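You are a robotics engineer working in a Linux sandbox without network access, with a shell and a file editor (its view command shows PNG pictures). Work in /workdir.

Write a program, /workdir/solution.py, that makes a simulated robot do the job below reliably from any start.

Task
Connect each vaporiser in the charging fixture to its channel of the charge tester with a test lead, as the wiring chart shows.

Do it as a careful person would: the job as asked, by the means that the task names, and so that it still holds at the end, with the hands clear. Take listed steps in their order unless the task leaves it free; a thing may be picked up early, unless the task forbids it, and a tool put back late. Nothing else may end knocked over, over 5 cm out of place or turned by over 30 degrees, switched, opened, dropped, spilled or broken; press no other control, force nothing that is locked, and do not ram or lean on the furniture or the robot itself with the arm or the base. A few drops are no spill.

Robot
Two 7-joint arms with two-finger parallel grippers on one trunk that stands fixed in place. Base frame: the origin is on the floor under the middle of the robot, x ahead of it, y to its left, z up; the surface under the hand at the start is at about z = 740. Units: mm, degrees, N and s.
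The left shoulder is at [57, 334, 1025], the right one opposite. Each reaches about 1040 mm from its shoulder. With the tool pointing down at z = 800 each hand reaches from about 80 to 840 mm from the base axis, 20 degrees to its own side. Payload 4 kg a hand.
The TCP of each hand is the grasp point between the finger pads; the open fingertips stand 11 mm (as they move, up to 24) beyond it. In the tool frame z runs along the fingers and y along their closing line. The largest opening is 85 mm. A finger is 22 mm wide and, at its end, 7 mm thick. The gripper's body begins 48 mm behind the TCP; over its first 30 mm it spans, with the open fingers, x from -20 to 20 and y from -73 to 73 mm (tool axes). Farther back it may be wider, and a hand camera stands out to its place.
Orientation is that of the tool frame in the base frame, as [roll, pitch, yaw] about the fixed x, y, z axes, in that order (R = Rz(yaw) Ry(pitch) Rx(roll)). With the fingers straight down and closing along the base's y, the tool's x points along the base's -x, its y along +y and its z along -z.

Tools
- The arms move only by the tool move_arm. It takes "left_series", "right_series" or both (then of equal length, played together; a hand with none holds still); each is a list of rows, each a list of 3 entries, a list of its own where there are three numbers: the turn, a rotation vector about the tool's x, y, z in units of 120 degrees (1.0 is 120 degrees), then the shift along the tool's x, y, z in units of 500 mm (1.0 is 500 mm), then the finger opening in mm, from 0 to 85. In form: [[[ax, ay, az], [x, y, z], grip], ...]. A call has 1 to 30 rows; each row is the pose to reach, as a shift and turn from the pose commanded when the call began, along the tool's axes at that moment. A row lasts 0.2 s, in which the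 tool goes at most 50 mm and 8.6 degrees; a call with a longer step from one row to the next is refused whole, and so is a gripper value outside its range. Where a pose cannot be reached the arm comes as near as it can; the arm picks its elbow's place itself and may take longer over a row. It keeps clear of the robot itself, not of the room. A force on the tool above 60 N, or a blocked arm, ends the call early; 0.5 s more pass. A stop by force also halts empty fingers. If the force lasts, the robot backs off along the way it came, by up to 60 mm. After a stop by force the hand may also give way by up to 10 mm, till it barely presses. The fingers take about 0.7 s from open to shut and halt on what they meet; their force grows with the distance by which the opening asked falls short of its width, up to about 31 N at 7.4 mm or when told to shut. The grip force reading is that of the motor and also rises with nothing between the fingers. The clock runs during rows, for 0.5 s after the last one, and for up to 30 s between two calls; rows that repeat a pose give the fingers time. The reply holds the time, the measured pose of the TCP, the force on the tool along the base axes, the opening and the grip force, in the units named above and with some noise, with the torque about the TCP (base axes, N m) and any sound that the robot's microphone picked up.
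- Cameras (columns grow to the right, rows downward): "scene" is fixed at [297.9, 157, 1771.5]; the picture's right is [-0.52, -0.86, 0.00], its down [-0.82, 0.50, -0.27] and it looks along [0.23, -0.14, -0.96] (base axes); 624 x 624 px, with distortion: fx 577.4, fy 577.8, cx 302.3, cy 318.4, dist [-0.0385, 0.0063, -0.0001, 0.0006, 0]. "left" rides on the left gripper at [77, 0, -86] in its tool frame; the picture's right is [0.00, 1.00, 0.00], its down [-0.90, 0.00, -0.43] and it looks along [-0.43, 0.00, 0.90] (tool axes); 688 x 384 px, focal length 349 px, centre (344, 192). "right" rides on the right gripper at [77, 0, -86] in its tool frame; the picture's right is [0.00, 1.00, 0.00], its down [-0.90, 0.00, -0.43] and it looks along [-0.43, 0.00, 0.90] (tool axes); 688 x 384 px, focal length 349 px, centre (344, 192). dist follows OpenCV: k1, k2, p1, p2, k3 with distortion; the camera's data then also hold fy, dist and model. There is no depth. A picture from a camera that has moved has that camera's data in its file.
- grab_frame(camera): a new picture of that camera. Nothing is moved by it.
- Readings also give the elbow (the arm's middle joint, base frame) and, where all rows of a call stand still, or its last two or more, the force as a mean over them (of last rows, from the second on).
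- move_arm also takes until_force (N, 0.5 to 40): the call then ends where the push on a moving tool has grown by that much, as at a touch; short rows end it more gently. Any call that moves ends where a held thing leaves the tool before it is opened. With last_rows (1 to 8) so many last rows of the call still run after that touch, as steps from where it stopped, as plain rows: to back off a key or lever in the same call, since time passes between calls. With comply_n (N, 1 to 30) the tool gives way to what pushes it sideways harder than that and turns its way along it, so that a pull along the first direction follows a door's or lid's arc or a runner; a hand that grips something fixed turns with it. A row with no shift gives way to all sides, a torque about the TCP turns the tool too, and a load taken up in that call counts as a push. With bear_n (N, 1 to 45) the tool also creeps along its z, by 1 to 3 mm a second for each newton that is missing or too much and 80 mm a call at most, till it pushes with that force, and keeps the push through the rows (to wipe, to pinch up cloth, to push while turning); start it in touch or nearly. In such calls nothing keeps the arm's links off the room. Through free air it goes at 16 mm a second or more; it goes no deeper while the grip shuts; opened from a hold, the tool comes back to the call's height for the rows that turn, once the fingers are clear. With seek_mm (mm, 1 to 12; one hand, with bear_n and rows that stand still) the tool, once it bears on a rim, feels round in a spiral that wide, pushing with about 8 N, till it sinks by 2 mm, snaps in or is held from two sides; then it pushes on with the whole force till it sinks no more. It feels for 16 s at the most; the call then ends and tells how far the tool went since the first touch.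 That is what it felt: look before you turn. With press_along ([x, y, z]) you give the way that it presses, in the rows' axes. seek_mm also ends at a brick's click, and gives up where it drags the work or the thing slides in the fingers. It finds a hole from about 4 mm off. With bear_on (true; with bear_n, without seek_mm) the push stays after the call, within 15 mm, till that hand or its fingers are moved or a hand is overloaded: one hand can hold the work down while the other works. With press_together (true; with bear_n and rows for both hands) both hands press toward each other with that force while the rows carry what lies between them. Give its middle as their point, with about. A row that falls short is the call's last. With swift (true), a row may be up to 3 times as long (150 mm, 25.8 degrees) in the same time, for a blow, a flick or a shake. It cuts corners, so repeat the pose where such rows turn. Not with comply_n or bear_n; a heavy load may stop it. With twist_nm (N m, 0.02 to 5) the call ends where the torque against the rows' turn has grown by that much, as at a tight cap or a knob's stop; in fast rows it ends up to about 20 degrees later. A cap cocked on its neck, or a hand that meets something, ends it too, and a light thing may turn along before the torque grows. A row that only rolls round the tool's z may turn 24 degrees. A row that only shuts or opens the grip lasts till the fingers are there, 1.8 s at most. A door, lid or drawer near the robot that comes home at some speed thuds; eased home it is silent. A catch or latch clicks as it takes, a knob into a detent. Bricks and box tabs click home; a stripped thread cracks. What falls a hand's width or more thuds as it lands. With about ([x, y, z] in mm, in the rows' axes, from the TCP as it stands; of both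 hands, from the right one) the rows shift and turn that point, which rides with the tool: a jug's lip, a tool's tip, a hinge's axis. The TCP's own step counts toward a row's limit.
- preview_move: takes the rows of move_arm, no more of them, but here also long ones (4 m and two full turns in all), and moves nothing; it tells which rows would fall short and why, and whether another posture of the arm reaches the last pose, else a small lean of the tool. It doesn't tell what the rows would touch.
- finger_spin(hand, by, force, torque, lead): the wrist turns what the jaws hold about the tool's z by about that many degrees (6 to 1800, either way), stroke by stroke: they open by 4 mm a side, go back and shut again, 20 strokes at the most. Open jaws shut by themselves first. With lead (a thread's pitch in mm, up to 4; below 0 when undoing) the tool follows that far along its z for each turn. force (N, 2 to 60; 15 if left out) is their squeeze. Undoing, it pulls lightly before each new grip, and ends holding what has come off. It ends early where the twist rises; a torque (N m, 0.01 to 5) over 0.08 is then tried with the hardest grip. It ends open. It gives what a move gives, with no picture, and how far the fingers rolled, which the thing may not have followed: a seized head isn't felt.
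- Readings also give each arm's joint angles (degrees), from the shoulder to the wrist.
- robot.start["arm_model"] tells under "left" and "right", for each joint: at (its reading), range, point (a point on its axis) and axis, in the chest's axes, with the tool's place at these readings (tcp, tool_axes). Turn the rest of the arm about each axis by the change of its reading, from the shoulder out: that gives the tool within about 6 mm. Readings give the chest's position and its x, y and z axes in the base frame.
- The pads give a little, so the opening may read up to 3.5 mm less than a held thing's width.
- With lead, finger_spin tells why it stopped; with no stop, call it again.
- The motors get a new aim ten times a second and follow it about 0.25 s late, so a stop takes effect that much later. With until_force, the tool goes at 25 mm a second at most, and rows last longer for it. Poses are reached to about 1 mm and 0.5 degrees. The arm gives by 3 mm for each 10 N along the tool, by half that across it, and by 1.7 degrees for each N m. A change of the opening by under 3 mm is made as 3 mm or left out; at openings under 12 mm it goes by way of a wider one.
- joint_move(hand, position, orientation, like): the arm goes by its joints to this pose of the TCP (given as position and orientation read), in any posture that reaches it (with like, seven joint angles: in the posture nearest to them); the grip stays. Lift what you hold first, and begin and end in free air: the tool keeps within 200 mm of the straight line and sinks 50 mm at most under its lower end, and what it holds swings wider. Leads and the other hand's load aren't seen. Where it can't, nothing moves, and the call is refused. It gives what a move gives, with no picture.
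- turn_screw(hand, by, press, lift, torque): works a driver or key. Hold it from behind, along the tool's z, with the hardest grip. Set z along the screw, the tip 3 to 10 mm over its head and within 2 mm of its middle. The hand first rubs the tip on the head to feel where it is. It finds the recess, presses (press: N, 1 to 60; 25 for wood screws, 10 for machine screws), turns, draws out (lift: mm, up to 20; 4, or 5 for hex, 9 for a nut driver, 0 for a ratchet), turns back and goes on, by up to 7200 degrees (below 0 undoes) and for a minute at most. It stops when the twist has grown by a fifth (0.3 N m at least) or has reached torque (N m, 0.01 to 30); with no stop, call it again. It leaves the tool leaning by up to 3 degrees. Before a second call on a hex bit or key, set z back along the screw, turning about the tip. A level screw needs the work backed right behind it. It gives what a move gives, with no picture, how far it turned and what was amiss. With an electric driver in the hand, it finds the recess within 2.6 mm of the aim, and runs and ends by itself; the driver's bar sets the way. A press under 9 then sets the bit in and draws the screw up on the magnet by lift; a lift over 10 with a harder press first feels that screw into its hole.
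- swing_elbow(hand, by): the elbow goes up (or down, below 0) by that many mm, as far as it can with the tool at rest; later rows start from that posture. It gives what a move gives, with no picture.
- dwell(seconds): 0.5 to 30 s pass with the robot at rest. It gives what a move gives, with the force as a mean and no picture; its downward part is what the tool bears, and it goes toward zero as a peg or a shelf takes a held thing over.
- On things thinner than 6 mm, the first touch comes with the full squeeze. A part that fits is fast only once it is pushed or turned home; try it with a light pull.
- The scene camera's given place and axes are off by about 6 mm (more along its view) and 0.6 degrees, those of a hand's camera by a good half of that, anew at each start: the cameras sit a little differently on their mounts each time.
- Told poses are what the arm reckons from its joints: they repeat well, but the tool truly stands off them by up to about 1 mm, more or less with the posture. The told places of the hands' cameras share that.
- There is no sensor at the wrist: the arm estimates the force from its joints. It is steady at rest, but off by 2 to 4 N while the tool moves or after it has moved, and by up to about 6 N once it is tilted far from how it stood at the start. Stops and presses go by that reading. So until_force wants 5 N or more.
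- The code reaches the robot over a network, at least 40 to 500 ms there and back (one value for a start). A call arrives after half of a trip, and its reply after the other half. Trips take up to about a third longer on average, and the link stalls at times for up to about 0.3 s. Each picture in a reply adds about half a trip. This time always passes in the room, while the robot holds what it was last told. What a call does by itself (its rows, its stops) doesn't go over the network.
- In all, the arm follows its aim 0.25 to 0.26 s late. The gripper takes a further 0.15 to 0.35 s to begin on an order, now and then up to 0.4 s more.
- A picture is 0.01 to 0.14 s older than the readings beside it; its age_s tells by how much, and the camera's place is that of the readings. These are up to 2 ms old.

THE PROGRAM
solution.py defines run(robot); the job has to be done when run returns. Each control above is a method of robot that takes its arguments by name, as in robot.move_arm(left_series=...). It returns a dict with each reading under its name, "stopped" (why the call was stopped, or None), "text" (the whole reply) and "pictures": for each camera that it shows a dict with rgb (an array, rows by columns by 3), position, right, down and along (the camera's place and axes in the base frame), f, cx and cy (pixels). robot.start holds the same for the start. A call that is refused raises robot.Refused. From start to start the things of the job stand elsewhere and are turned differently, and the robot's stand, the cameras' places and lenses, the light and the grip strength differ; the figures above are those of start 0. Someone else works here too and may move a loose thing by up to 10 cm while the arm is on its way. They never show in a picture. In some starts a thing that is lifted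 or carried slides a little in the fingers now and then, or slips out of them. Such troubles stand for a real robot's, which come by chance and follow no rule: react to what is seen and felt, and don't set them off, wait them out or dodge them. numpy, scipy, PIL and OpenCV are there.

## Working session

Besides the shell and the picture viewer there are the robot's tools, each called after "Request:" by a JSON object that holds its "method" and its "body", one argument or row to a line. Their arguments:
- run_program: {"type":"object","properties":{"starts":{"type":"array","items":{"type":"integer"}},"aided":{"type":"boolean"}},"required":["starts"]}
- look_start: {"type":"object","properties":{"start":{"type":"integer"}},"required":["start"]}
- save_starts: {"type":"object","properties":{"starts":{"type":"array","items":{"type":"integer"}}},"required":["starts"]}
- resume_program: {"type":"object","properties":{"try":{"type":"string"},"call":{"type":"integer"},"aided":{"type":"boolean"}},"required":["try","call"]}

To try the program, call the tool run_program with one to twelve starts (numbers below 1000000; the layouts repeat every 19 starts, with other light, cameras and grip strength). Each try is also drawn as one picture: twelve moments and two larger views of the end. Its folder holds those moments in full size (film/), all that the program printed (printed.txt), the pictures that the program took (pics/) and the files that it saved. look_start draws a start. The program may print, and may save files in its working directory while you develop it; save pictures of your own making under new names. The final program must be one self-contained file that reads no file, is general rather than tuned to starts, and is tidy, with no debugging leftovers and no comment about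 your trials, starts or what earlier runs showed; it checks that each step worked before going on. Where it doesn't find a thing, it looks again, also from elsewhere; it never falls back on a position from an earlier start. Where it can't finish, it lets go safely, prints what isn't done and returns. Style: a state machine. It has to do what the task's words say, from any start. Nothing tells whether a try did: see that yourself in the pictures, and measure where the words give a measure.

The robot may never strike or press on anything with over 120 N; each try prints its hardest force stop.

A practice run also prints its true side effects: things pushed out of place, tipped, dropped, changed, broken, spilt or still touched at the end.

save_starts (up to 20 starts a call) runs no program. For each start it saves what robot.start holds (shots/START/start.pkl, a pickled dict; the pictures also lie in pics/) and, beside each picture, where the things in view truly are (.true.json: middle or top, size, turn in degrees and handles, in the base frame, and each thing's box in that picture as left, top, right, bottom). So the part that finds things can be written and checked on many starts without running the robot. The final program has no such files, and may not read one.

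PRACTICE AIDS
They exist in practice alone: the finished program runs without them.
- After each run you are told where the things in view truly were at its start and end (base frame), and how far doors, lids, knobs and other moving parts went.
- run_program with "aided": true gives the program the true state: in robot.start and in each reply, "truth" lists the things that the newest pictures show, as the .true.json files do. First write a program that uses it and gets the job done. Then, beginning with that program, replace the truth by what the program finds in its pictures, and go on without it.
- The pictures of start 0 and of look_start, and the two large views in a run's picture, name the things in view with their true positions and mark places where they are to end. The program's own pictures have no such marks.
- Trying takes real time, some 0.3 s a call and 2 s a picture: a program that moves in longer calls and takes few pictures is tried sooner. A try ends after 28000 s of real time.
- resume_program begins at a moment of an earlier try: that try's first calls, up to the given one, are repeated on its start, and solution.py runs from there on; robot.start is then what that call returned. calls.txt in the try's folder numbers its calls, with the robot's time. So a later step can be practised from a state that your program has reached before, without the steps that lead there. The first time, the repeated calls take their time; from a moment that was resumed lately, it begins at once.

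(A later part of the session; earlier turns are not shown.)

```bash
cd /workdir && cat src/a_rig.py src/e_room.py dev/rec.py dev/tail.py
```

```text
import itertools
import math
from dataclasses import dataclass

import cv2
import numpy as np
from scipy import ndimage, optimize
from scipy.spatial.transform import Rotation

HANDS = ("left", "right")
SIDE = {"left": 1.0, "right": -1.0}
UP = np.array([0.0, 0.0, 1.0])

# Hand camera as drawn: its place in the tool frame, and its right, down and along axes.
CAMERA_PLACE = np.array([77.0, 0.0, -86.4])
CAMERA_AXES = np.array([[0.0, 1.0, 0.0], [-0.90256, 0.0, -0.43056], [-0.43056, 0.0, 0.90256]])
CAMERA_LEAN = 25.5


# ---------------------------------------------------------------- geometry

def unit(heading):
    """Level unit vector for a heading in degrees."""
    return np.array([math.cos(math.radians(heading)), math.sin(math.radians(heading)), 0.0])


def heading_of(vector):
    return math.degrees(math.atan2(vector[1], vector[0]))


def wrap(angle):
    return (angle + 180.0) % 360.0 - 180.0


@dataclass
class Pose:
    """A tool pose. At zero angles the fingers point down and the camera looks ahead along +x;
    yaw turns that view, tilt swings the fingers toward it and roll swings them to its left."""
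    place: np.ndarray
    yaw: float = 0.0
    tilt: float = 0.0
    roll: float = 0.0

    def __post_init__(self):
        self.place = np.array(self.place, float)

    @property
    def matrix(self):
        turn = Rotation.from_euler("ZXY", [self.yaw, self.roll, -self.tilt], degrees=True)
        return turn.as_matrix() @ np.diag([-1.0, 1.0, -1.0])

    def to_base(self, point):
        return self.place + np.asarray(point) @ self.matrix.T

    def to_tool(self, point):
        return (np.asarray(point) - self.place) @ self.matrix

    def shifted(self, by):
        return Pose(self.place + by, self.yaw, self.tilt, self.roll)

    def toward(self, other, share):
        mine, its = (np.r_[p.place, p.yaw, p.tilt, p.roll] for p in (self, other))
        mix = mine + share * (its - mine)
        return Pose(mix[:3], *mix[3:])


def wrist_yaw(hand, heading):
    """The heading as an angle within the turning range of that wrist."""
    middle = 115.0 * SIDE[hand]
    return middle + wrap(heading - middle)


class View:
    """A picture with the place and axes of the camera that took it."""

    def __init__(self, rgb, place, axes, focal, centre, tool=None, opening=None):
        self.rgb, self.place, self.axes, self.focal, self.centre = rgb, place, axes, focal, centre
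        self.tool, self.opening = tool, opening

    def project(self, points):
        local = (np.asarray(points, float) - self.place) @ self.axes.T
        return self.centre + self.focal * local[..., :2] / np.maximum(local[..., 2:], 1e-3)

    def rays(self, pixels):
        flat = (np.asarray(pixels, float) - self.centre) / self.focal
        return np.concatenate([flat, np.ones_like(flat[..., :1])], -1) @ self.axes

    def meet(self, pixels, normal, offset):
        """Where the pixels' rays meet the plane normal . x = offset."""
        rays = self.rays(pixels)
        return self.place + rays * ((offset - self.place @ normal) / (rays @ normal))[..., None]

    def sample(self, image, points):
        """Values of an image of this view at points in space; NaN outside the picture."""
        pixels = self.project(points).astype(np.float32)
        return cv2.remap(image.astype(np.float32), pixels[..., 0], pixels[..., 1], cv2.INTER_LINEAR,
                         borderMode=cv2.BORDER_CONSTANT, borderValue=(np.nan,) * 4)


# ---------------------------------------------------------------- the robot

REST = np.array([430.0, 190.0, 1085.0])
REST_JOINTS = [5.0, 15.0, -27.0, 82.0, 7.0, 84.0, 150.0]


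class Rig:
    """Moves, grips and looks in terms of base-frame poses."""

    def __init__(self, robot):
        self.robot = robot
        self.reading = robot.start
        self.opening = {hand: 85.0 for hand in HANDS}
        self.mount = {hand: (CAMERA_PLACE, CAMERA_AXES) for hand in HANDS}

    def pose(self, hand):
        matrix = Rotation.from_euler("xyz", self.reading[hand + "_orientation"], degrees=True).as_matrix()
        turn = Rotation.from_matrix(matrix @ np.diag([-1.0, 1.0, -1.0]))
        yaw, roll, lean = turn.as_euler("ZXY", degrees=True)
        return Pose(self.reading[hand + "_position"], wrist_yaw(hand, yaw), -lean, roll)

    def force(self, hand):
        return np.array(self.reading[hand + "_wrist_force"], float)

    def width(self, hand):
        return self.reading[hand + "_gripper_width"]

    def heard(self, sound):
        return sound in str(self.reading.get("heard") or "")

    def settle(self):
        self.reading = self.robot.dwell(seconds=0.5)

    def move(self, paths, step=45.0, hold=0, **options):
        """Takes each named hand through its pose or list of poses. True if all of them got there."""
        paths = {hand: path if isinstance(path, list) else [path] for hand, path in paths.items()}
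        trail = {hand: [self.pose(hand)] for hand in paths}
        for leg in range(max(map(len, paths.values()))):
            ends = {hand: (trail[hand][-1], path[min(leg, len(path) - 1)]) for hand, path in paths.items()}
            rows = max(self._rows_between(a, b, step) for a, b in ends.values())
            for hand, (a, b) in ends.items():
                trail[hand] += [a.toward(b, k / rows) for k in range(1, rows + 1)]
        trail = {hand: poses[1:] + poses[-1:] * hold for hand, poses in trail.items()}
        while all(trail.values()):
            series = {hand: self._rows(hand, poses) for hand, poses in trail.items()}
            count = min(map(len, series.values()))
            series = {hand + "_series": rows[:count] for hand, rows in series.items()}
            self.reading = self.robot.move_arm(**series, **options)
            if self.reading["stopped"] or not all(self.is_at(hand, poses[count - 1]) for hand, poses in trail.items()):
                return False
            trail = {hand: poses[count:] for hand, poses in trail.items()}
        return True

    def is_at(self, hand, pose):
        now = self.pose(hand)
        turn = Rotation.from_matrix(now.matrix.T @ pose.matrix).magnitude()
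        return np.linalg.norm(now.place - pose.place) < 15.0 and math.degrees(turn) < 6.0

    def trim(self, poses):
        """Takes out what is left of the miss after a longer move."""
        for _ in range(2):
            off = {hand: pose for hand, pose in poses.items() if np.abs(self.pose(hand).place - pose.place).max() > 0.35}
            if off:
                self.move(off)

    def rest(self, hand):
        """Brings a raised hand to its resting place, with the arm in its usual posture."""
        place = REST * [1.0, SIDE[hand], 1.0]
        try:
            self.reading = self.robot.joint_move(hand=hand, position=place.tolist(), orientation=[180.0, 0.0, 180.0],
                                                 like=REST_JOINTS)
        except self.robot.Refused:
            self.move({hand: Pose(place)})

    def contorted(self, hand):
        joints = self.reading[hand + "_joint angles"]
        return abs(joints[2]) > 85.0 or abs(joints[4]) > 100.0 or joints[5] < 0.0

    @staticmethod
    def _rows_between(a, b, step):
        turn = abs(a.yaw - b.yaw) ** 2 + (abs(a.tilt - b.tilt) + abs(a.roll - b.roll)) ** 2
        return max(1, math.ceil(np.linalg.norm(a.place - b.place) / step), math.ceil(math.sqrt(turn) / 7.0))

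    def _rows(self, hand, poses):
        """Rows for as many of the poses as one call can hold."""
        now, rows = self.pose(hand), []
        for pose in poses[:30]:
            turn = Rotation.from_matrix(now.matrix.T @ pose.matrix).as_rotvec(degrees=True) / 120.0
            shift = now.to_tool(pose.place) / 500.0
            if max(np.linalg.norm(turn), np.linalg.norm(shift)) > 1.0:
                break
            rows.append([turn.tolist(), shift.tolist(), float(self.opening[hand])])
        return rows

    def grip(self, openings):
        """Sets finger openings with the arms at rest."""
        self.opening.update(openings)
        series = {hand + "_series": [[[0, 0, 0], [0, 0, 0], float(width)]] for hand, width in openings.items()}
        self.reading = self.robot.move_arm(**series)

    def look(self, hand):
        picture = self.robot.grab_frame(camera=hand)["pictures"][hand]
        pose, (place, axes) = self.pose(hand), self.mount[hand]
        centre = np.array([picture["cx"], picture["cy"]], float) - 0.5
        return View(np.asarray(picture["rgb"]), pose.to_base(place), axes @ pose.matrix.T, picture["f"], centre,
                    pose, self.width(hand))


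def camera_pose(place, yaw, lean):
    """The tool pose that puts the hand camera at a place, looking `lean` degrees up from straight down."""
    pose = Pose(place, yaw, lean - CAMERA_LEAN)
    return pose.shifted(-pose.matrix @ CAMERA_PLACE)


# ---------------------------------------------------------------- room for the gripper

TALL = 115.0            # assumed height of anything else that stands on the mat
FINGER = 7.0            # thickness of a fingertip
HANDS_APART = 230.0     # least distance of two plugs that the hands can take together
TOW_HEIGHT = 150.0      # a lead is towed by one plug held this high, with the other
TOW_SPAN = 410.0        # trailing this far behind
SHOULDER = np.array([57.0, 334.0, 1025.0])
WRIST = np.array([0.0, 0.0, -309.5])


def within_reach(hand, pose):
    """Whether the wrist is neither too near its shoulder nor too far from it."""
    return 262.0 < np.linalg.norm(pose.to_base(WRIST) - SHOULDER * [1.0, SIDE[hand], 1.0]) < 720.0


def gripper_hull(opening):
    """Points on the outside of the fingers, their links and the camera, in the tool frame."""
    half, rise = opening / 2.0, np.arange(0.0, 112.0, 3.0)
    levels = [0.0, 10.0, 37.0, 45.0, 51.0, 87.0, 111.0]
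    across = np.interp(rise, levels, half + np.array([7.0, 14.0, 17.0, 31.0, 31.0, 61.0 - half / 2.0, 61.0 - half / 2.0]))
    along = np.interp(rise, levels, [7.0, 11.0, 11.0, 20.0, 20.0, 20.0, 45.0])
    shares = [(a, b) for a in (-1.0, 0.0, 1.0) for b in (-1.0, -0.5, 0.0, 0.5, 1.0)]
    rings = [np.c_[a * along, b * across, fingertip(opening) - rise] for a, b in shares]
    camera = [CAMERA_PLACE + [25.0 * a, 25.0 * b, 24.0] for a, b in shares]
    return np.concatenate(rings + [camera])


def fingertip_sweep(opening, width):
    """Points that the ends of the fingers pass over as they shut on a thing of this width."""
    lefts = np.arange(width / 2.0 + 1.0, opening / 2.0 + FINGER + 0.1, 1.0)
    return np.array([(x, side * y, fingertip(opening)) for x in (-7.0, -3.5, 0.0, 3.5, 7.0) for y in lefts for side in (-1, 1)])


@dataclass
class Grasp:
    plug: Plug
    pose: Pose
    opening: float
    cost: float


class Room:
    """How high the fixture, the tester, seated plugs and other things stand over each cell of a map."""

    def __init__(self, mat_map, rows, seated):
        self.map, self.level = mat_map, mat_map.level
        heights, behind = np.zeros(mat_map.bare.shape), np.zeros(mat_map.bare.shape, bool)
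        for kind, row in rows.items():
            ahead, left = ((mat_map.points - row.middle) @ unit(row.heading + turn) for turn in (0.0, 90.0))
            heights[(ahead > 0.0) & (np.abs(left) < kind.housing[0])] = kind.housing[1]
            behind |= (ahead > 0.0) & (np.abs(left) < kind.housing[0] + 25.0)
            for index in seated[kind]:
                beside = np.abs(left - (2 - index) * kind.pitch) < kind.width / 2.0
                heights[beside & (ahead <= 0.0) & (ahead > -45.0)] = SOCKET_HEIGHT + kind.height / 2.0
        extent = mat_map.extent()
        others = wider_than(mat_map.seen & ~mat_map.bare & ~behind, 27)
        self.floor = ndimage.minimum_filter(extent & ~others, 9) & ~behind
        heights[others & ndimage.minimum_filter(extent, 21)] = TALL
        self.heights = ndimage.maximum_filter(heights, 3)
        self.berth = ndimage.maximum_filter(heights, 7)

    def plan_grasp(self, plug, close_up=None):
        """The best way to take a plug by its sides, or None. Leaning the tool keeps it off the fixture
        and the wrist off the shoulder; the fingertips stay above any lead that lies beside the plug."""
        kind, mat_map, best = plug.kind, close_up or self.map, None
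        clutter, spot = mat_map.clutter(plug), plug.point(-kind.setback)
        tips = [(x, y * (kind.width / 2.0 + FINGER), fingertip(kind.width)) for x in (-9.0, 9.0) for y in (-1.0, 1.0)]
        for roll, tilt, play in itertools.product((0, 4, -4, 8, -8, 11, -11, 13, -13, 15, -15), (0, 10, 20), (5.0, 3.0, 2.0)):
            opening = kind.width + 2.0 * play
            pose = Pose(spot, wrist_yaw(kind.hand, plug.heading), tilt, roll)
            pose = pose.shifted(spot - pose.to_base([0.0, 0.0, fingertip(opening)]))
            hull = pose.to_base(gripper_hull(opening))
            # Leaning fingers need all the depth they can get, so the lower one rests on the mat.
            sink = min(pose.to_base(tips)[:, 2].min() - self.level + (0.8 if roll else -0.7),
                       mat_map.headroom(clutter, pose.to_base(fingertip_sweep(opening, kind.width))) - 0.6,
                       self.map.headroom(self.heights, hull))
            pose = pose.shifted(-sink * UP)
            pads = pose.to_base([[0.0, side * kind.width / 2.0, fingertip(kind.width)] for side in (-1, 1)])
            bite = self.level + kind.height - pads[:, 2].max()
            tight = self.map.headroom(self.berth, hull) < sink + 1.0
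            cost = (3.0 * max(kind.height - 0.7 - bite, 0.0) + 0.16 * roll ** 2 + 0.4 * tilt + 2.0 * (5.0 - play)
                    + 12.0 * tight)
            if bite > 3.0 and within_reach(kind.hand, pose) and (best is None or cost < best.cost):
                best = Grasp(plug, pose, opening, cost)
        return best

    def crowding(self, plug):
        """For each cell, how badly the plug would be hemmed in if it lay there instead."""
        def shortfall(free, wanted):
            return np.maximum(wanted - cv2.distanceTransform(free.astype(np.uint8), cv2.DIST_L2, 5), 0.0)

        points, shoulder = self.map.points[..., :2], SHOULDER[:2] * [1.0, SIDE[plug.kind.hand]]
        return (shortfall(self.map.clutter(plug) == 0.0, 26.0) + shortfall(self.floor & self.map.seen, 30.0)
                + shortfall(self.heights < SMALL.housing[1], 75.0)
                + np.maximum(275.0 - np.linalg.norm(points - shoulder, axis=2), 0.0))

    def free_spot(self, plug, wanted, anchor):
        """Where to lay a plug: near a wanted place, with room for the fingers, and not too far from
        the other end of its lead, which is at the anchor."""
        points = self.map.points[..., :2]
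        span = np.linalg.norm(points - anchor[:2], axis=2)
        cost = (np.linalg.norm(points - wanted[:2], axis=2) + 12.0 * self.crowding(plug)
                + 30.0 * np.maximum(span - (SPAN - 35.0), 0.0) + 30.0 * np.maximum(HANDS_APART + 30.0 - span, 0.0))
        place = np.r_[points[np.unravel_index(cost.argmin(), cost.shape)], self.level + plug.kind.height / 2.0]
        return Plug(plug.kind, place, heading_of(place - anchor))

    def plan_tow(self, held, stuck):
        """Where to carry a held plug so that the lead's other plug is drawn to a free place, and that place."""
        crowding, hand, best = self.crowding(stuck), held.kind.hand, (np.inf, None, None)
        for turn, pull in itertools.product(range(-45, 46, 5), range(40, 161, 15)):
            way = unit(90.0 * SIDE[hand] + turn)
            freed, end = stuck.place + pull * way, stuck.place + (pull + TOW_SPAN) * way + TOW_HEIGHT * UP
            cost = 12.0 * crowding[self.map.cell(freed)] + pull + abs(turn)
            over_mat = self.floor[self.map.cell(end)]
            if over_mat and within_reach(hand, Pose(end + 20.0 * UP, heading_of(way))) and cost < best[0]:
                best = (cost, end, freed)
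        return best[1:]

# ---- recording wrapper (development only)
import pickle as _pk, time as _tm
class _Rec:
    def __init__(s, robot):
        s._r = robot; s.start = robot.start; s.Refused = robot.Refused; s.log = []; s.last = robot.start; s.tag = ''; s.n = 0; s.truth = None; s.widths = []
    def __getattr__(s, name):
        f = getattr(s._r, name)
        def call(**kw):
            r = f(**kw); s.n += 1
            if name == 'grab_frame':
                c = kw['camera']; s.truth = r.get('truth')
                s.log.append(dict(tag=s.tag, cam=c, pic=r['pictures'][c], call=s.n, state={k: v for k, v in s.last.items() if k not in ('pictures', 'arm_model')}, truth=r.get('truth')))
            elif name != 'preview_move':
                s.last = r; s.widths.append((r['left_gripper_width'], r['right_gripper_width']))
                if (r.get('stopped') and 'until_force' not in kw) or (r.get('heard') and 'snap' not in str(r.get('heard'))): print('   [%d]' % s.n, name, 'stopped:', str(r.get('stopped'))[:90], 'heard:', r.get('heard'))
            return r
        return call
    def save(s):
        for l in s.log:
            l['pic'] = dict(l['pic']); l['pic']['png'] = cv2.imencode('.png', l['pic'].pop('rgb'))[1]
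        _pk.dump(s.log, open('log.pkl', 'wb'))

# ---- debug tail (development only)
import builtins as _b, re as _re
_out = open('log.txt', 'w')
def print(*a, **k): _b.print(_re.sub(r'np\.float\d+\(([^)]*)\)', r'\1', ' '.join(map(str, a))).replace('np.', '').replace("'", '').replace(', ', ','), flush=True, file=_out)
def _f(a): return np.round(np.asarray(a, float), 1).tolist()
def _pp(p): return '%s y%.0f t%.0f r%.0f' % (_f(p.place), p.yaw, p.tilt, p.roll)
def _near(truth, name, place):
    c = [t for t in truth or [] if t['name'] == name]
    if not c: return None
    t = min(c, key=lambda t: np.linalg.norm(np.array(t['centre']) - place))
    return _f(np.array(t['centre']) - place), round(t['yaw'] + 90), t.get('tilt')
class _Job(Job):
    def work(s):
        R = s.rig.robot
        state = s.begin
        while state is not None:
            R.tag = name = state.__name__
            if name == 'survey' and (len(s.seated[LARGE]) >= _LEADS or s.surveys >= _SURVEYS): break
            t = _tm.time(); state = state()
            if name not in ('release', 'begin', 'find_bench', 'calibrate', 'read_wiring', 'survey') and (name, state and state.__name__) not in (('insert', 'release'), ('clear_up', 'inspect'), ('inspect', 'survey'), ('lift', 'carry'), ('gauge', 'insert')): print('[%d] %.0fs %s -> %s' % (R.n, R.last['clock'], name, state and state.__name__), s.note(name), flush=True)
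    def note(s, name):
        R = s.rig.robot
        if name == 'find_sockets': return [(_f(r.middle), round(r.heading, 1)) for r in s.rows.values()]
        if name == 'choose' and s.lead and s.open_links: return s.lead.sure, s.make_way, [(_pp(g.pose), g.opening, round(g.cost)) for g in s.grasps.values() if g]
        if name == 'pick': return [(g and (_pp(g.pose), g.opening, round(g.plug.score, 2))) for g in s.grasps.values()], [s.rig.width(k.hand) for k in s.grasps]
        if name == 'carry' and _DBG:
            out = []
            for k, h in s.holds.items():
                R.tag = 'dbg_' + name
                s.rig.look(k.hand); out.append(_near(R.truth, k.name + ' plug', s.rig.pose(k.hand).to_base(h.inside)))
            return out
        return ''
    def set_down(s, kind, wanted, anchor):
        spot = super().set_down(kind, wanted, anchor); print('    set_down', kind.name, _f(spot), 'anchor', _f(anchor)); return spot
    def insert(s):
        if _DBG == 2 and s.gaugings == 0: return s.gauge
        return super().insert()
    def gauge(s):
        k = s.in_turn; h = s.holds[k]; was = (_f(h.inside), h.tilt); r = super().gauge(); R = s.rig.robot
        for l in R.log[-3:]: l['hold'] = was; l['mount'] = s.rig.mount[k.hand]
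        if _DBG: R.tag = 'dbg_gauge'; s.rig.look(k.hand)
        print('    gauge', k.name, was, '->', _f(h.inside), round(h.tilt, 1), _DBG and _near(R.truth, k.name + ' plug', s.end_of(k))); return r
    def push_home(s, kind, up, left):
        ok = super().push_home(kind, up, left)
        p = s.rig.pose(kind.hand); c = p.to_base(s.holds[kind].inside) - s.rows[kind].socket(s.link[kind])
        if not ok or up or left: print('    push', kind.name, up, left, ok, 'plug-socket', _f(c), 'tilt %.1f' % p.tilt, _f(s.rig.force(kind.hand)))
        return ok
    def take(s, grasps):
        r = super().take(grasps)
        if r: print('    take failed', [k.name for k in r], [(_f(s.rig.pose(k.hand).place - g.pose.place)) for k, g in grasps.items()], 'widths', s.rig.robot.widths[-3:])
        return r
_pair = pair_plugs
def pair_plugs(*a):
    leads = _pair(*a)
    print('    leads', [([(int(p.place[0]), int(p.place[1]), round(p.score, 2)) for p in l.plugs.values()], l.sure) for l in leads])
    return leads
_tow = Room.plan_tow
def _pt(s, held, stuck):
    r = _tow(s, held, stuck); print('    tow', held.kind.name, 'stuck', _f(stuck.place), [x if x is None else _f(x) for x in r]); return r
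Room.plan_tow = _pt
_ls = looks_seated
def looks_seated(view, plug):
    r = _ls(view, plug)
    if not r: print('    DOUBT', plug.kind.name, _f(plug.place))
    return r
_move = Rig.move
def _mv(s, paths, *a, **k):
    ok = _move(s, paths, *a, **k)
    if not ok and not s.reading['stopped'] and not k.get('until_force'): print('    SHORT', {h: (_pp(s.pose(h)), _pp(p[-1] if isinstance(p, list) else p), s.reading[h + '_joint angles']) for h, p in paths.items()})
    return ok
Rig.move = _mv
if _DBG == 2:
    _pg = Room.plan_grasp
    def _pg2(s, plug, close_up=None):
        g = _pg(s, plug, close_up)
        if g and close_up and g.cost < 1:
            t = float(np.random.default_rng(int(plug.place[0] * 7)).choice([-10, -5, 0, 8, 14, 20])); spot = plug.point(-plug.kind.setback)
            p = Pose(spot, g.pose.yaw, t); p = p.shifted(spot - p.to_base([0.0, 0.0, fingertip(g.opening)]))
            low = p.to_base([(x, 0, fingertip(plug.kind.width)) for x in (-9.0, 9.0)])[:, 2].min()
            g = Grasp(plug, p.shifted((s.level + 0.7 - low) * UP), g.opening, 0)
        return g
    Room.plan_grasp = _pg2
def run(robot):
    R = _Rec(robot)
    t = _tm.time()
    try: _Job(R).work()
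    finally: R.save(); print('real', round(_tm.time() - t))
```

```bash
cd /workdir; cat runs/017_start7/log.txt | cut -c1-260
```

```text
[15] 17s find_sockets -> read_wiring [([656.7,240.3,779.0],0.0),([656.7,-44.9,778.1],-0.0)]
    leads [([(444,216,0.98),(561,-226,0.99)],True_),([(557,316,0.97),(516,-140,0.91)],True_),([(631,275,0.94),(652,-181,0.97)],True_),([(520,240,0.92),(446,-210,0.99)],True_),([(646,209,0.73),(616,-248,0.98)],True_)]
[27] 30s choose -> pick (True_,True,[([616.6,-240.6,766.0] y-92 t10 r0,27.0,9)])
[37] 45s pick -> tow ([([617.2,-240.6,766.0] y-94 t10 r0,27.0,0.93)],[17.2])
    tow large stuck [646.8,209.0,743.9] [[345.7,-221.0,893.9],[580.8,114.8,743.9]]
    set_down large [590.0,-199.0,744.4] anchor [580.8,114.8,743.9]
[43] 63s tow -> clear_up 
    leads [([(445,216,0.97),(560,-226,0.99)],False_),([(589,127,0.97),(596,-217,0.97)],False_),([(557,316,0.97),(515,-140,0.91)],True_),([(632,275,0.94),(651,-181,0.98)],True_),([(520,240,0.93),(446,-210,0.83)],False_)]
[53] 69s choose -> pick (False_,True,[([587.9,126.5,764.9] y48 t0 r0,23.0,0),([593.3,-214.8,764.8] y-46 t0 r0,27.0,0)])
[65] 86s pick -> lift ([([587.9,126.8,764.9] y49 t0 r0,23.0,0.92),([593.0,-215.1,764.8] y-44 t0 r0,27.0,0.85)],[13.3,16.8])
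[66] 87s lift -> clear_up 
    set_down small [577.0,209.0,743.9] anchor [595.4,-218.4,770.0]
    set_down large [558.0,-126.0,744.4] anchor [577.0,209.0,743.9]
    leads [([(444,216,0.98),(560,-226,0.99)],False_),([(557,316,0.96),(514,-139,0.95)],True_),([(577,211,0.96),(445,-209,0.99)],False_),([(631,275,0.94),(652,-181,0.98)],True_),([(520,240,0.93),(563,-145,0.97)],False_)]
[84] 108s choose -> pick (True_,False_,[([626.7,272.9,767.0] y93 t0 r-13,23.0,52)])
    take failed [small] [[-0.1,-0.5,4.8]] widths [(22.6,85.0),(0.0,85.0),(22.6,85.0)]
[95] 125s pick -> clear_up ([([626.7,272.9,766.0] y94 t0 r-15,23.0,0.92)],[22.6])
    leads [([(576,211,0.96),(446,-209,0.99)],False_),([(640,276,0.95),(652,-181,0.97)],True_),([(646,-301,0.64),(560,-226,0.99)],False_),([(563,-145,0.97)],False),([(515,-140,0.95)],False)]
[105] 132s choose -> pick (False_,True,[([559.8,-222.6,764.8] y-77 t0 r0,27.0,0)])
[116] 148s pick -> tow ([([559.5,-222.7,764.8] y-76 t0 r0,27.0,0.94)],[16.8])
    tow large stuck [646.9,-301.1,743.9] [None,None]
[116] 148s tow -> clear_up 
    set_down large [490.0,-69.0,744.4] anchor [646.9,-301.1,743.9]
    leads [([(440,233,0.99),(481,-78,0.84)],False_),([(576,211,0.96),(581,-135,0.97)],False_),([(640,276,0.96),(652,-181,0.98)],True_),([(557,316,0.96),(512,-138,0.96)],False_),([(520,239,0.92),(445,-209,0.94)],False_)]
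[132] 170s choose -> pick (False_,False_,[([577.0,209.8,764.9] y89 t0 r0,23.0,0),([579.2,-132.5,764.8] y-47 t0 r0,27.0,0)])
[144] 188s pick -> lift ([([577.0,209.8,764.9] y90 t0 r0,23.0,0.9),([579.2,-133.9,764.8] y-44 t0 r0,27.0,0.83)],[12.9,17.2])
[146] 190s lift -> tug 
[149] 196s tug -> carry 
[150] 199s carry -> insert [([-0.1,0.3,0.3],1,90),([0.4,-0.3,2.3],0,83)]
    leads [([(460,231,0.99),(582,-115,0.95)],False_),([(557,316,0.97),(512,-137,0.92)],True_),([(640,275,0.96),(652,-181,0.97)],True_),([(520,239,0.91),(445,-209,0.97)],False_)]
[178] 229s choose -> pick (False_,False_,[([460.9,230.0,764.9] y108 t0 r0,23.0,0),([580.4,-118.5,764.8] y55 t0 r0,27.0,0)])
[191] 251s pick -> lift ([([461.3,230.1,764.9] y108 t0 r0,23.0,0.92),([580.8,-119.4,764.8] y56 t0 r0,27.0,0.94)],[12.9,17.2])
[193] 253s lift -> tug 
[197] 262s tug -> carry 
[198] 265s carry -> insert [([0.4,-0.3,-0.4],180,89),([1.3,0.2,-0.0],180,90)]
    leads [([(556,308,0.95),(495,-104,0.97)],True_),([(520,239,0.93),(445,-209,0.93)],True_),([(640,276,0.77),(652,-181,0.98)],True_)]
[226] 295s choose -> pick (True_,False_,[([557.0,307.0,764.9] y99 t0 r0,23.0,0),([493.7,-101.4,764.8] y-61 t0 r0,27.0,0)])
[238] 312s pick -> lift ([([557.2,306.2,764.9] y100 t0 r0,23.0,0.91),([493.2,-102.1,764.8] y-60 t0 r0,27.0,0.94)],[12.9,16.8])
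[241] 317s carry -> insert [([0.5,-0.1,0.1],0,90),([0.7,0.1,-0.1],0,90)]
    leads [([(640,276,0.95),(652,-181,0.98)],True_),([(520,239,0.92),(444,-209,0.93)],True_)]
[269] 347s choose -> pick (True_,False,[([520.4,237.8,764.9] y88 t0 r0,23.0,0),([445.1,-205.3,764.8] y-92 t0 r0,27.0,0)])
[281] 363s pick -> lift ([([520.4,238.0,764.9] y88 t0 r0,23.0,0.91),([445.6,-206.6,764.8] y-92 t0 r0,27.0,0.94)],[12.9,16.8])
[284] 368s carry -> insert [([-0.2,-0.7,-0.2],0,90),([0.7,0.1,0.6],0,91)]
    leads [([(639,279,0.83),(651,-181,0.98)],True_)]
[312] 400s choose -> survey (True_,False,[([520.4,238.0,764.9] y88 t0 r0,23.0,0),([445.6,-206.6,764.8] y-92 t0 r0,27.0,0)])
    leads [([(640,276,0.93),(652,-181,0.98)],True_)]
[322] 410s choose -> survey (True_,False,[([520.4,238.0,764.9] y88 t0 r0,23.0,0),([445.6,-206.6,764.8] y-92 t0 r0,27.0,0)])
    leads [([(640,276,0.9),(652,-181,0.97)],True_)]
[332] 419s choose -> survey (True_,False,[([520.4,238.0,764.9] y88 t0 r0,23.0,0),([445.6,-206.6,764.8] y-92 t0 r0,27.0,0)])
    leads [([(640,278,0.83),(652,-181,0.98)],True_)]
[342] 429s choose -> survey (True_,False,[([520.4,238.0,764.9] y88 t0 r0,23.0,0),([445.6,-206.6,764.8] y-92 t0 r0,27.0,0)])
    leads [([(640,276,0.93),(652,-181,0.98)],True_)]
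[352] 441s choose -> survey (True_,False,[([520.4,238.0,764.9] y88 t0 r0,23.0,0),([445.6,-206.6,764.8] y-92 t0 r0,27.0,0)])
    leads [([(640,276,0.89),(651,-181,0.98)],True_)]
[362] 449s choose -> survey (True_,False,[([520.4,238.0,764.9] y88 t0 r0,23.0,0),([445.6,-206.6,764.8] y-92 t0 r0,27.0,0)])
    leads [([(640,279,0.83),(652,-181,0.98)],True_)]
[372] 460s choose -> survey (True_,False,[([520.4,238.0,764.9] y88 t0 r0,23.0,0),([445.6,-206.6,764.8] y-92 t0 r0,27.0,0)])
    leads [([(640,276,0.93),(652,-181,0.98)],True_)]
[382] 472s choose -> survey (True_,False,[([520.4,238.0,764.9] y88 t0 r0,23.0,0),([445.6,-206.6,764.8] y-92 t0 r0,27.0,0)])
real 930
```

View /workdir/runs/017_start7/film.png

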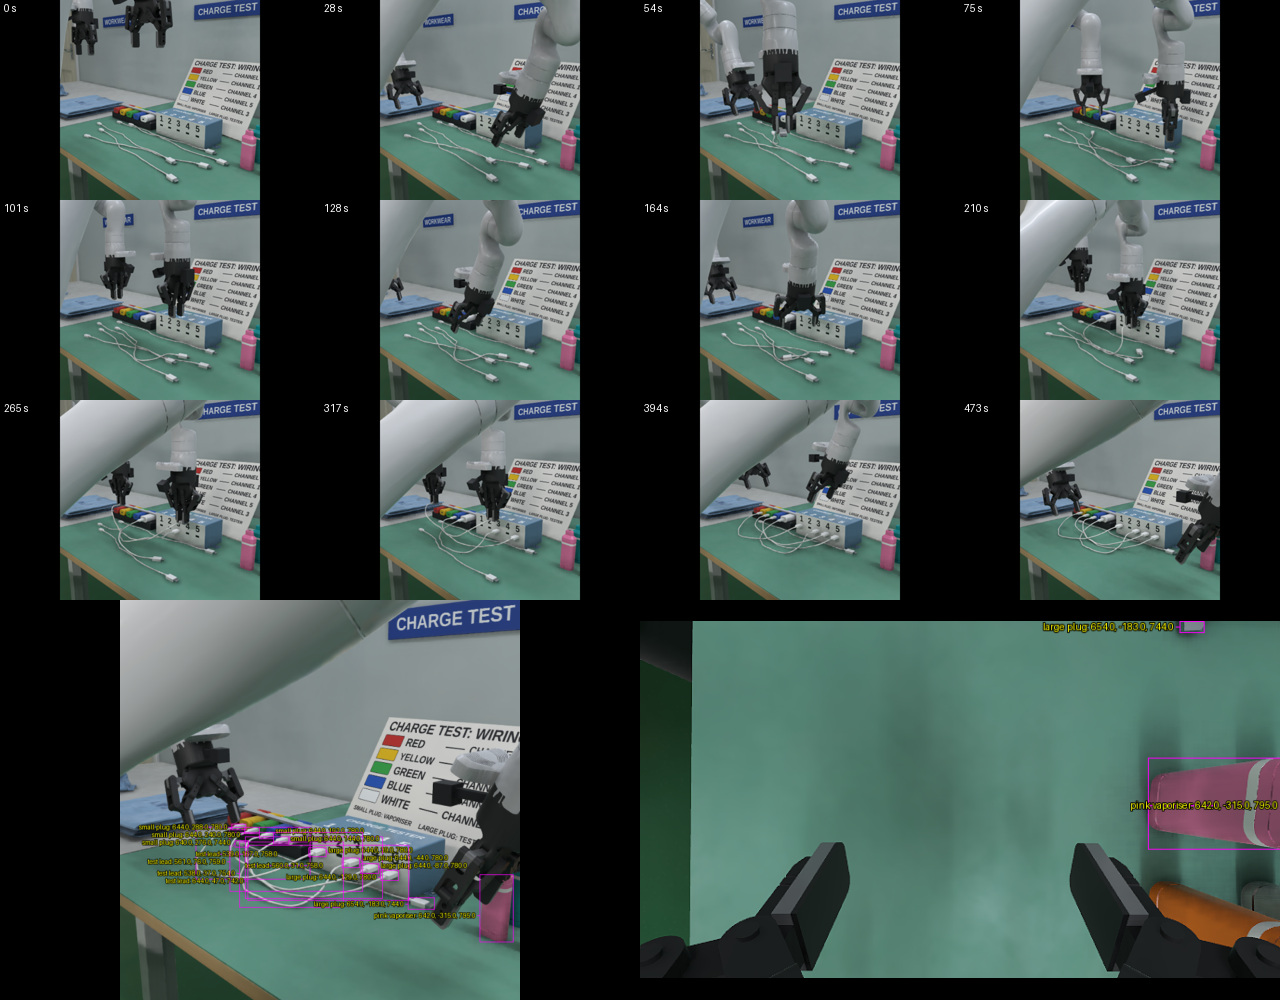

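```bash
cd /workdir && for s in 4 6 14 18 12; do echo "== $s"; grep -v "carry -> insert" runs/017_start$s/log.txt | grep -v "^    leads" | cut -c1-200; done
```

```text
== 4
[15] 18s find_sockets -> read_wiring [([605.1,139.0,778.3],0.2),([605.8,-145.3,778.9],0.0)]
[27] 32s choose -> pick (True_,True,[([591.8,-323.0,764.8] y-86 t0 r0,27.0,0)])
[37] 47s pick -> tow ([([591.0,-324.0,764.8] y-88 t0 r0,27.0,0.91)],[17.3])
    tow large stuck [583.7,128.9,743.9] [[291.2,-288.9,893.9],[526.4,47.0,743.9]]
    set_down large [560.0,-323.0,744.4] anchor [526.4,47.0,743.9]
[43] 64s tow -> clear_up 
[53] 72s choose -> pick (True_,True,[([537.6,56.7,764.9] y49 t0 r0,23.0,0),([563.5,-328.8,764.8] y-74 t0 r0,27.0,0)])
[65] 90s pick -> lift ([([536.7,56.6,764.9] y48 t0 r0,23.0,0.91),([563.0,-330.0,764.8] y-74 t0 r0,27.0,0.9)],[13.2,16.8])
[66] 91s lift -> clear_up 
    set_down small [489.0,88.0,743.9] anchor [564.1,-333.3,769.1]
    set_down large [482.0,-250.0,744.4] anchor [489.0,88.0,743.9]
[84] 114s choose -> pick (True_,False_,[([567.0,201.9,765.5] y93 t0 r-11,23.0,26)])
[93] 129s pick -> tow ([([567.2,201.5,765.5] y92 t0 r-11,23.0,0.92)],[13.7])
    tow small stuck [570.2,-252.5,744.4] [[348.3,223.3,894.4],[521.6,-148.3,744.4]]
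   [94] move_arm stopped: stopped in row 6 (left hand): the held thing left the tool; the commanded pose is now the  heard: thud
[96] 140s tow -> clear_up 
[107] 150s choose -> pick (True_,False_,[([555.0,201.6,764.3] y99 t0 r-4,23.0,3)])
[116] 166s pick -> tow ([([555.2,201.2,764.3] y98 t0 r-4,23.0,0.97)],[13.2])
    tow small stuck [571.0,-251.8,744.4] [[355.5,210.4,894.4],[528.7,-161.2,744.4]]
    set_down small [529.0,203.0,743.9] anchor [528.7,-161.2,744.4]
[122] 182s tow -> clear_up 
[132] 190s choose -> pick (False_,False_,[([529.3,201.8,764.9] y92 t0 r0,23.0,0),([531.3,-177.7,764.8] y-40 t0 r0,27.0,0)])
[144] 208s pick -> lift ([([529.2,201.3,764.9] y90 t0 r0,23.0,0.95),([530.7,-177.2,764.8] y-40 t0 r0,27.0,0.88)],[13.2,16.8])
[146] 210s lift -> tug 
[149] 216s tug -> carry 
[178] 251s choose -> pick (True_,False_,[([489.7,95.0,764.9] y96 t0 r0,23.0,0),([483.4,-253.2,764.8] y-116 t0 r0,27.0,0)])
[190] 268s pick -> lift ([([490.0,94.7,764.9] y97 t0 r0,23.0,0.96),([483.5,-253.8,764.8] y-114 t0 r0,27.0,0.88)],[12.7,17.3])
[221] 307s choose -> pick (True_,False_,[([432.4,242.3,764.9] y94 t0 r0,23.0,0),([432.8,-199.0,764.8] y-67 t0 r0,27.0,0)])
[232] 322s pick -> lift ([([432.9,242.3,764.9] y93 t0 r0,23.0,0.97),([432.4,-199.4,764.8] y-66 t0 r0,27.0,0.85)],[12.7,16.8])
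[259] 359s choose -> pick (True_,False_,[([391.0,209.5,764.9] y92 t0 r0,23.0,0),([402.9,-241.0,764.8] y-88 t0 r0,27.0,0)])
[271] 376s pick -> lift ([([391.2,210.2,764.9] y92 t0 r0,23.0,0.96),([402.9,-241.5,764.8] y-88 t0 r0,27.0,0.88)],[12.7,16.8])
[300] 414s choose -> pick (True_,False,[([341.8,218.2,764.9] y92 t0 r0,23.0,0),([360.1,-233.2,764.8] y-88 t0 r0,27.0,0)])
[312] 430s pick -> lift ([([342.6,218.7,764.9] y93 t0 r0,23.0,0.96),([360.2,-233.7,764.8] y-86 t0 r0,27.0,0.88)],[13.2,17.3])
[331] 460s inspect -> finish 
[332] 463s finish -> None 
real 791
== 6
[15] 23s find_sockets -> read_wiring [([607.2,290.0,778.5],-0.1),([606.3,4.7,778.9],-0.0)]
[27] 38s choose -> pick (True_,False_,[([561.4,373.0,764.4] y91 t0 r-4,23.0,3)])
[36] 53s pick -> tow ([([560.9,373.3,764.4] y91 t0 r-4,23.0,0.91)],[13.1])
    tow small stuck [575.3,-84.5,744.5] [[305.3,383.1,894.5],[510.3,28.0,744.5]]
    set_down small [532.0,373.0,744.0] anchor [510.3,28.0,744.5]
[42] 72s tow -> clear_up 
[52] 80s choose -> pick (True_,False_,[([532.3,378.7,766.2] y65 t10 r0,23.0,9),([524.4,26.6,767.9] y-58 t0 r0,27.0,9)])
[64] 98s pick -> lift ([([532.9,378.7,766.2] y66 t10 r0,23.0,0.92),([524.7,24.7,767.9] y-58 t0 r0,27.0,0.69)],[13.1,18.1])
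[95] 142s choose -> pick (True_,False_,[([513.1,300.3,765.0] y96 t0 r0,23.0,0),([567.1,-150.2,764.9] y-81 t0 r0,27.0,0)])
[107] 160s pick -> lift ([([513.3,300.3,765.0] y97 t0 r0,23.0,0.96),([566.5,-150.8,764.9] y-78 t0 r0,27.0,0.96)],[12.7,16.7])
[138] 206s choose -> pick (True_,False_,[([475.3,311.7,765.0] y90 t0 r0,23.0,0),([480.9,-141.5,764.9] y-89 t0 r0,27.0,0)])
[150] 224s pick -> lift ([([475.5,311.9,765.0] y92 t0 r0,23.0,0.9),([480.9,-142.2,764.9] y-89 t0 r0,27.0,0.95)],[13.1,17.3])
[181] 267s choose -> pick (True_,False_,[([401.4,358.5,765.0] y89 t0 r0,23.0,0),([390.9,-95.7,764.9] y-92 t0 r0,27.0,0)])
[193] 284s pick -> lift ([([401.1,358.4,765.0] y88 t0 r0,23.0,0.91),([390.8,-95.7,764.9] y-91 t0 r0,27.0,0.95)],[13.1,16.7])
[223] 324s choose -> pick (True_,False,[([329.7,321.2,765.0] y92 t0 r0,23.0,0),([330.2,-132.2,764.9] y-90 t0 r0,27.0,0)])
[235] 340s pick -> lift ([([329.0,321.5,765.0] y90 t0 r0,23.0,0.93),([330.4,-132.5,764.9] y-89 t0 r0,27.0,0.93)],[13.1,17.3])
[257] 374s inspect -> finish 
[258] 377s finish -> None 
real 695
== 14
[15] 17s find_sockets -> read_wiring [([657.4,190.1,778.8],-0.1),([656.5,-94.7,778.8],-0.0)]
[27] 30s choose -> pick (True_,False_,[([623.3,293.3,766.0] y89 t0 r-13,19.0,40)])
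[34] 42s pick -> tow ([([624.3,292.7,766.0] y88 t0 r-13,17.0,0.93)],[13.5])
    tow small stuck [620.8,-164.7,744.6] [[386.2,338.3,894.6],[559.5,-33.3,744.6]]
    set_down small [582.0,248.0,744.1] anchor [559.5,-33.3,744.6]
[41] 61s tow -> clear_up 
[51] 68s choose -> pick (True_,False_,[([586.7,255.5,765.1] y86 t0 r0,23.0,0),([562.9,-44.0,765.1] y-46 t0 r0,27.0,0)])
[63] 84s pick -> lift ([([587.1,254.5,765.1] y86 t0 r0,23.0,0.92),([561.7,-45.5,765.1] y-48 t0 r0,23.0,0.83)],[13.3,17.7])
    push large 0 0 False plug-socket [-16.1,-0.2,-0.7] tilt -1.5 [1.2,-0.1,0.3]
[82] 109s insert -> gauge 
    gauge large ([-4.2,-0.0,21.9],0) -> [-4.2,0.0,21.2] -0.8 ([0.3,-0.0,2.3],0,88)
[109] 135s choose -> pick (True_,False_,[([611.3,211.7,764.5] y82 t0 r-4,23.0,3),([559.8,-238.8,765.1] y-97 t0 r0,27.0,0)])
[121] 151s pick -> lift ([([611.7,211.4,764.5] y82 t0 r-4,19.0,0.93),([559.5,-238.2,765.1] y-96 t0 r0,27.0,0.93)],[13.3,17.2])
[148] 185s choose -> pick (True_,False_,[([550.8,265.7,765.1] y85 t0 r0,23.0,0),([517.8,-187.0,765.1] y-94 t0 r0,27.0,0)])
[160] 199s pick -> lift ([([551.1,264.9,765.1] y86 t0 r0,23.0,0.93),([517.1,-186.9,765.1] y-94 t0 r0,27.0,0.92)],[13.3,16.9])
[189] 235s choose -> pick (True_,False_,[([390.0,179.4,765.1] y100 t0 r0,23.0,0),([472.1,-263.3,765.1] y-81 t0 r0,27.0,0)])
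[201] 249s pick -> lift ([([389.4,179.5,765.1] y100 t0 r0,23.0,0.94),([471.0,-263.5,765.1] y-80 t0 r0,27.0,0.9)],[12.7,16.9])
[232] 288s choose -> pick (True_,False,[([461.7,270.0,765.1] y82 t0 r0,23.0,0),([387.8,-176.5,765.1] y-100 t0 r0,27.0,0)])
[244] 304s pick -> lift ([([461.4,269.0,765.1] y82 t0 r0,23.0,0.9),([387.2,-176.4,765.1] y-99 t0 r0,27.0,0.95)],[12.7,17.2])
[264] 338s inspect -> finish 
[265] 341s finish -> None 
real 656
== 18
[15] 18s find_sockets -> read_wiring [([656.6,140.4,778.3],0.1),([656.5,-144.9,778.3],-0.1)]
[27] 32s choose -> pick (True_,False_,[([601.9,-194.0,764.9] y-90 t0 r8,23.0,20)])
[34] 44s pick -> tow ([([602.2,-194.7,764.9] y-92 t0 r8,23.0,0.86)],[17.6])
    tow large stuck [629.2,258.5,743.6] [[345.3,-147.0,893.6],[580.4,188.9,743.6]]
    set_down large [544.0,-182.0,744.1] anchor [580.4,188.9,743.6]
[40] 60s tow -> clear_up 
[50] 67s choose -> pick (False,True,[([422.1,252.8,765.8] y88 t10 r0,23.0,9)])
[61] 83s pick -> tow ([([422.5,252.8,765.8] y90 t10 r0,23.0,0.91)],[13.2])
    tow small stuck [641.5,-184.0,743.6] [[379.0,270.7,893.6],[584.0,-84.4,743.6]]
    set_down small [394.0,224.0,743.6] anchor [584.0,-84.4,743.6]
[67] 98s tow -> clear_up 
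[77] 106s choose -> pick (True_,False_,[([591.6,206.3,764.6] y42 t0 r0,23.0,0),([544.3,-178.9,764.5] y-97 t0 r0,27.0,0)])
[89] 123s pick -> lift ([([591.3,207.6,764.6] y37 t0 r0,23.0,0.86),([544.6,-179.8,764.5] y-98 t0 r0,27.0,0.91)],[12.8,16.7])
[120] 160s choose -> pick (True_,False_,[([574.1,100.1,764.6] y74 t0 r0,17.0,6),([538.0,-343.0,764.5] y-98 t0 r0,27.0,0)])
[131] 174s pick -> lift ([([573.4,100.5,764.6] y72 t0 r0,17.0,0.86),([538.3,-342.8,764.5] y-98 t0 r0,27.0,0.79)],[12.8,17.2])
    DOUBT large [643.5,-144.9,779.6]
    DOUBT large [643.4,-228.9,779.6]
[165] 215s choose -> pick (True_,False_,[([551.8,157.5,764.6] y94 t0 r0,23.0,0),([578.7,-282.1,764.5] y-69 t0 r0,27.0,0)])
[177] 230s pick -> lift ([([551.7,157.0,764.6] y94 t0 r0,23.0,0.92),([579.2,-282.5,764.5] y-71 t0 r0,27.0,0.84)],[13.2,17.2])
[207] 268s choose -> pick (True_,False_,[([480.2,162.5,767.7] y87 t0 r0,23.0,9),([453.5,-289.5,764.5] y-94 t0 r0,27.0,0)])
[219] 282s pick -> lift ([([480.1,162.1,767.7] y90 t0 r0,23.0,0.72),([453.9,-290.2,764.5] y-93 t0 r0,27.0,0.75)],[12.8,17.2])
[248] 320s choose -> pick (True_,False,[([392.6,230.6,764.6] y162 t0 r0,23.0,0),([419.0,-146.1,764.5] y-106 t0 r0,27.0,0)])
[260] 336s pick -> lift ([([392.8,229.8,764.0] y160 t0 r-4,23.0,0.97),([418.9,-146.9,764.5] y-105 t0 r0,27.0,0.86)],[13.2,17.2])
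    DOUBT large [643.7,-60.9,779.6]
    DOUBT large [643.6,-102.9,779.6]
    DOUBT large [643.5,-144.9,779.6]
    DOUBT large [643.5,-186.9,779.6]
    DOUBT large [643.4,-228.9,779.6]
    DOUBT large [643.7,-60.9,779.6]
    DOUBT large [643.6,-102.9,779.6]
    DOUBT large [643.5,-144.9,779.6]
    DOUBT large [643.5,-186.9,779.6]
    DOUBT large [643.4,-228.9,779.6]
[342] 453s inspect -> finish 
[343] 455s finish -> None 
real 860
== 12
[15] 21s find_sockets -> read_wiring [([607.0,140.1,778.9],0.1),([608.1,-144.5,778.9],-0.1)]
[29] 39s choose -> pick (True_,False_,[([557.9,-274.6,766.2] y-92 t0 r11,23.0,33)])
[38] 54s pick -> tow ([([558.6,-273.5,766.2] y-92 t0 r11,23.0,0.97)],[17.6])
    tow large stuck [582.7,180.5,744.2] [[435.2,-370.1,894.2],[541.3,26.0,744.2]]
    set_down large [553.0,-315.0,744.7] anchor [541.3,26.0,744.2]
[45] 73s tow -> clear_up 
[55] 82s choose -> pick (False_,False_,[([542.6,45.5,765.2] y50 t0 r0,23.0,0),([550.2,-315.0,765.2] y-76 t0 r0,27.0,0)])
[67] 100s pick -> lift ([([542.4,45.6,765.2] y48 t0 r0,23.0,0.91),([551.3,-314.1,765.2] y-76 t0 r0,27.0,0.96)],[13.2,16.7])
[69] 103s lift -> tug 
[72] 108s tug -> carry 
[98] 144s choose -> pick (True_,False_,[([518.8,108.0,765.2] y91 t0 r0,23.0,0),([524.5,-347.5,765.2] y-90 t0 r0,27.0,0)])
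[110] 161s pick -> lift ([([518.5,107.3,765.2] y90 t0 r0,23.0,0.97),([524.7,-345.7,765.2] y-90 t0 r0,27.0,0.94)],[12.8,17.2])
   [112] move_arm stopped: stopped in row 1 (right hand): the held thing left the tool; the commanded pose is now the heard: None
[112] 163s lift -> clear_up 
    set_down small [457.0,75.0,744.2] anchor [524.3,-346.8,775.0]
[131] 185s choose -> pick (True_,False_,[([454.8,78.3,765.2] y90 t0 r0,23.0,0),([524.2,-346.5,765.2] y-90 t0 r0,27.0,0)])
[143] 202s pick -> lift ([([454.8,77.8,765.2] y90 t0 r0,23.0,0.98),([524.6,-345.8,765.2] y-91 t0 r0,27.0,0.94)],[12.8,17.2])
[174] 244s choose -> pick (True_,False_,[([478.9,200.5,765.2] y92 t0 r0,23.0,0),([490.0,-252.5,765.2] y-90 t0 r0,27.0,0)])
[186] 260s pick -> lift ([([478.8,200.5,765.2] y92 t0 r0,23.0,0.98),([489.9,-252.0,765.2] y-88 t0 r0,27.0,0.95)],[12.8,16.7])
[215] 301s choose -> pick (True_,False_,[([380.1,238.4,764.6] y101 t0 r-4,23.0,3),([445.2,-210.6,765.2] y-82 t0 r0,27.0,0)])
[227] 318s pick -> lift ([([380.3,238.6,764.6] y100 t0 r-4,23.0,0.98),([445.1,-209.9,765.2] y-82 t0 r0,27.0,0.93)],[13.2,17.2])
[258] 364s choose -> pick (True_,False,[([379.0,152.0,765.2] y95 t0 r0,23.0,0),([421.9,-299.0,765.2] y-85 t0 r0,27.0,0)])
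[270] 382s pick -> lift ([([378.6,152.7,765.2] y94 t0 r0,23.0,0.98),([422.4,-298.9,765.2] y-84 t0 r0,27.0,0.93)],[12.8,16.7])
[291] 414s inspect -> finish 
[292] 418s finish -> None 
real 728
```

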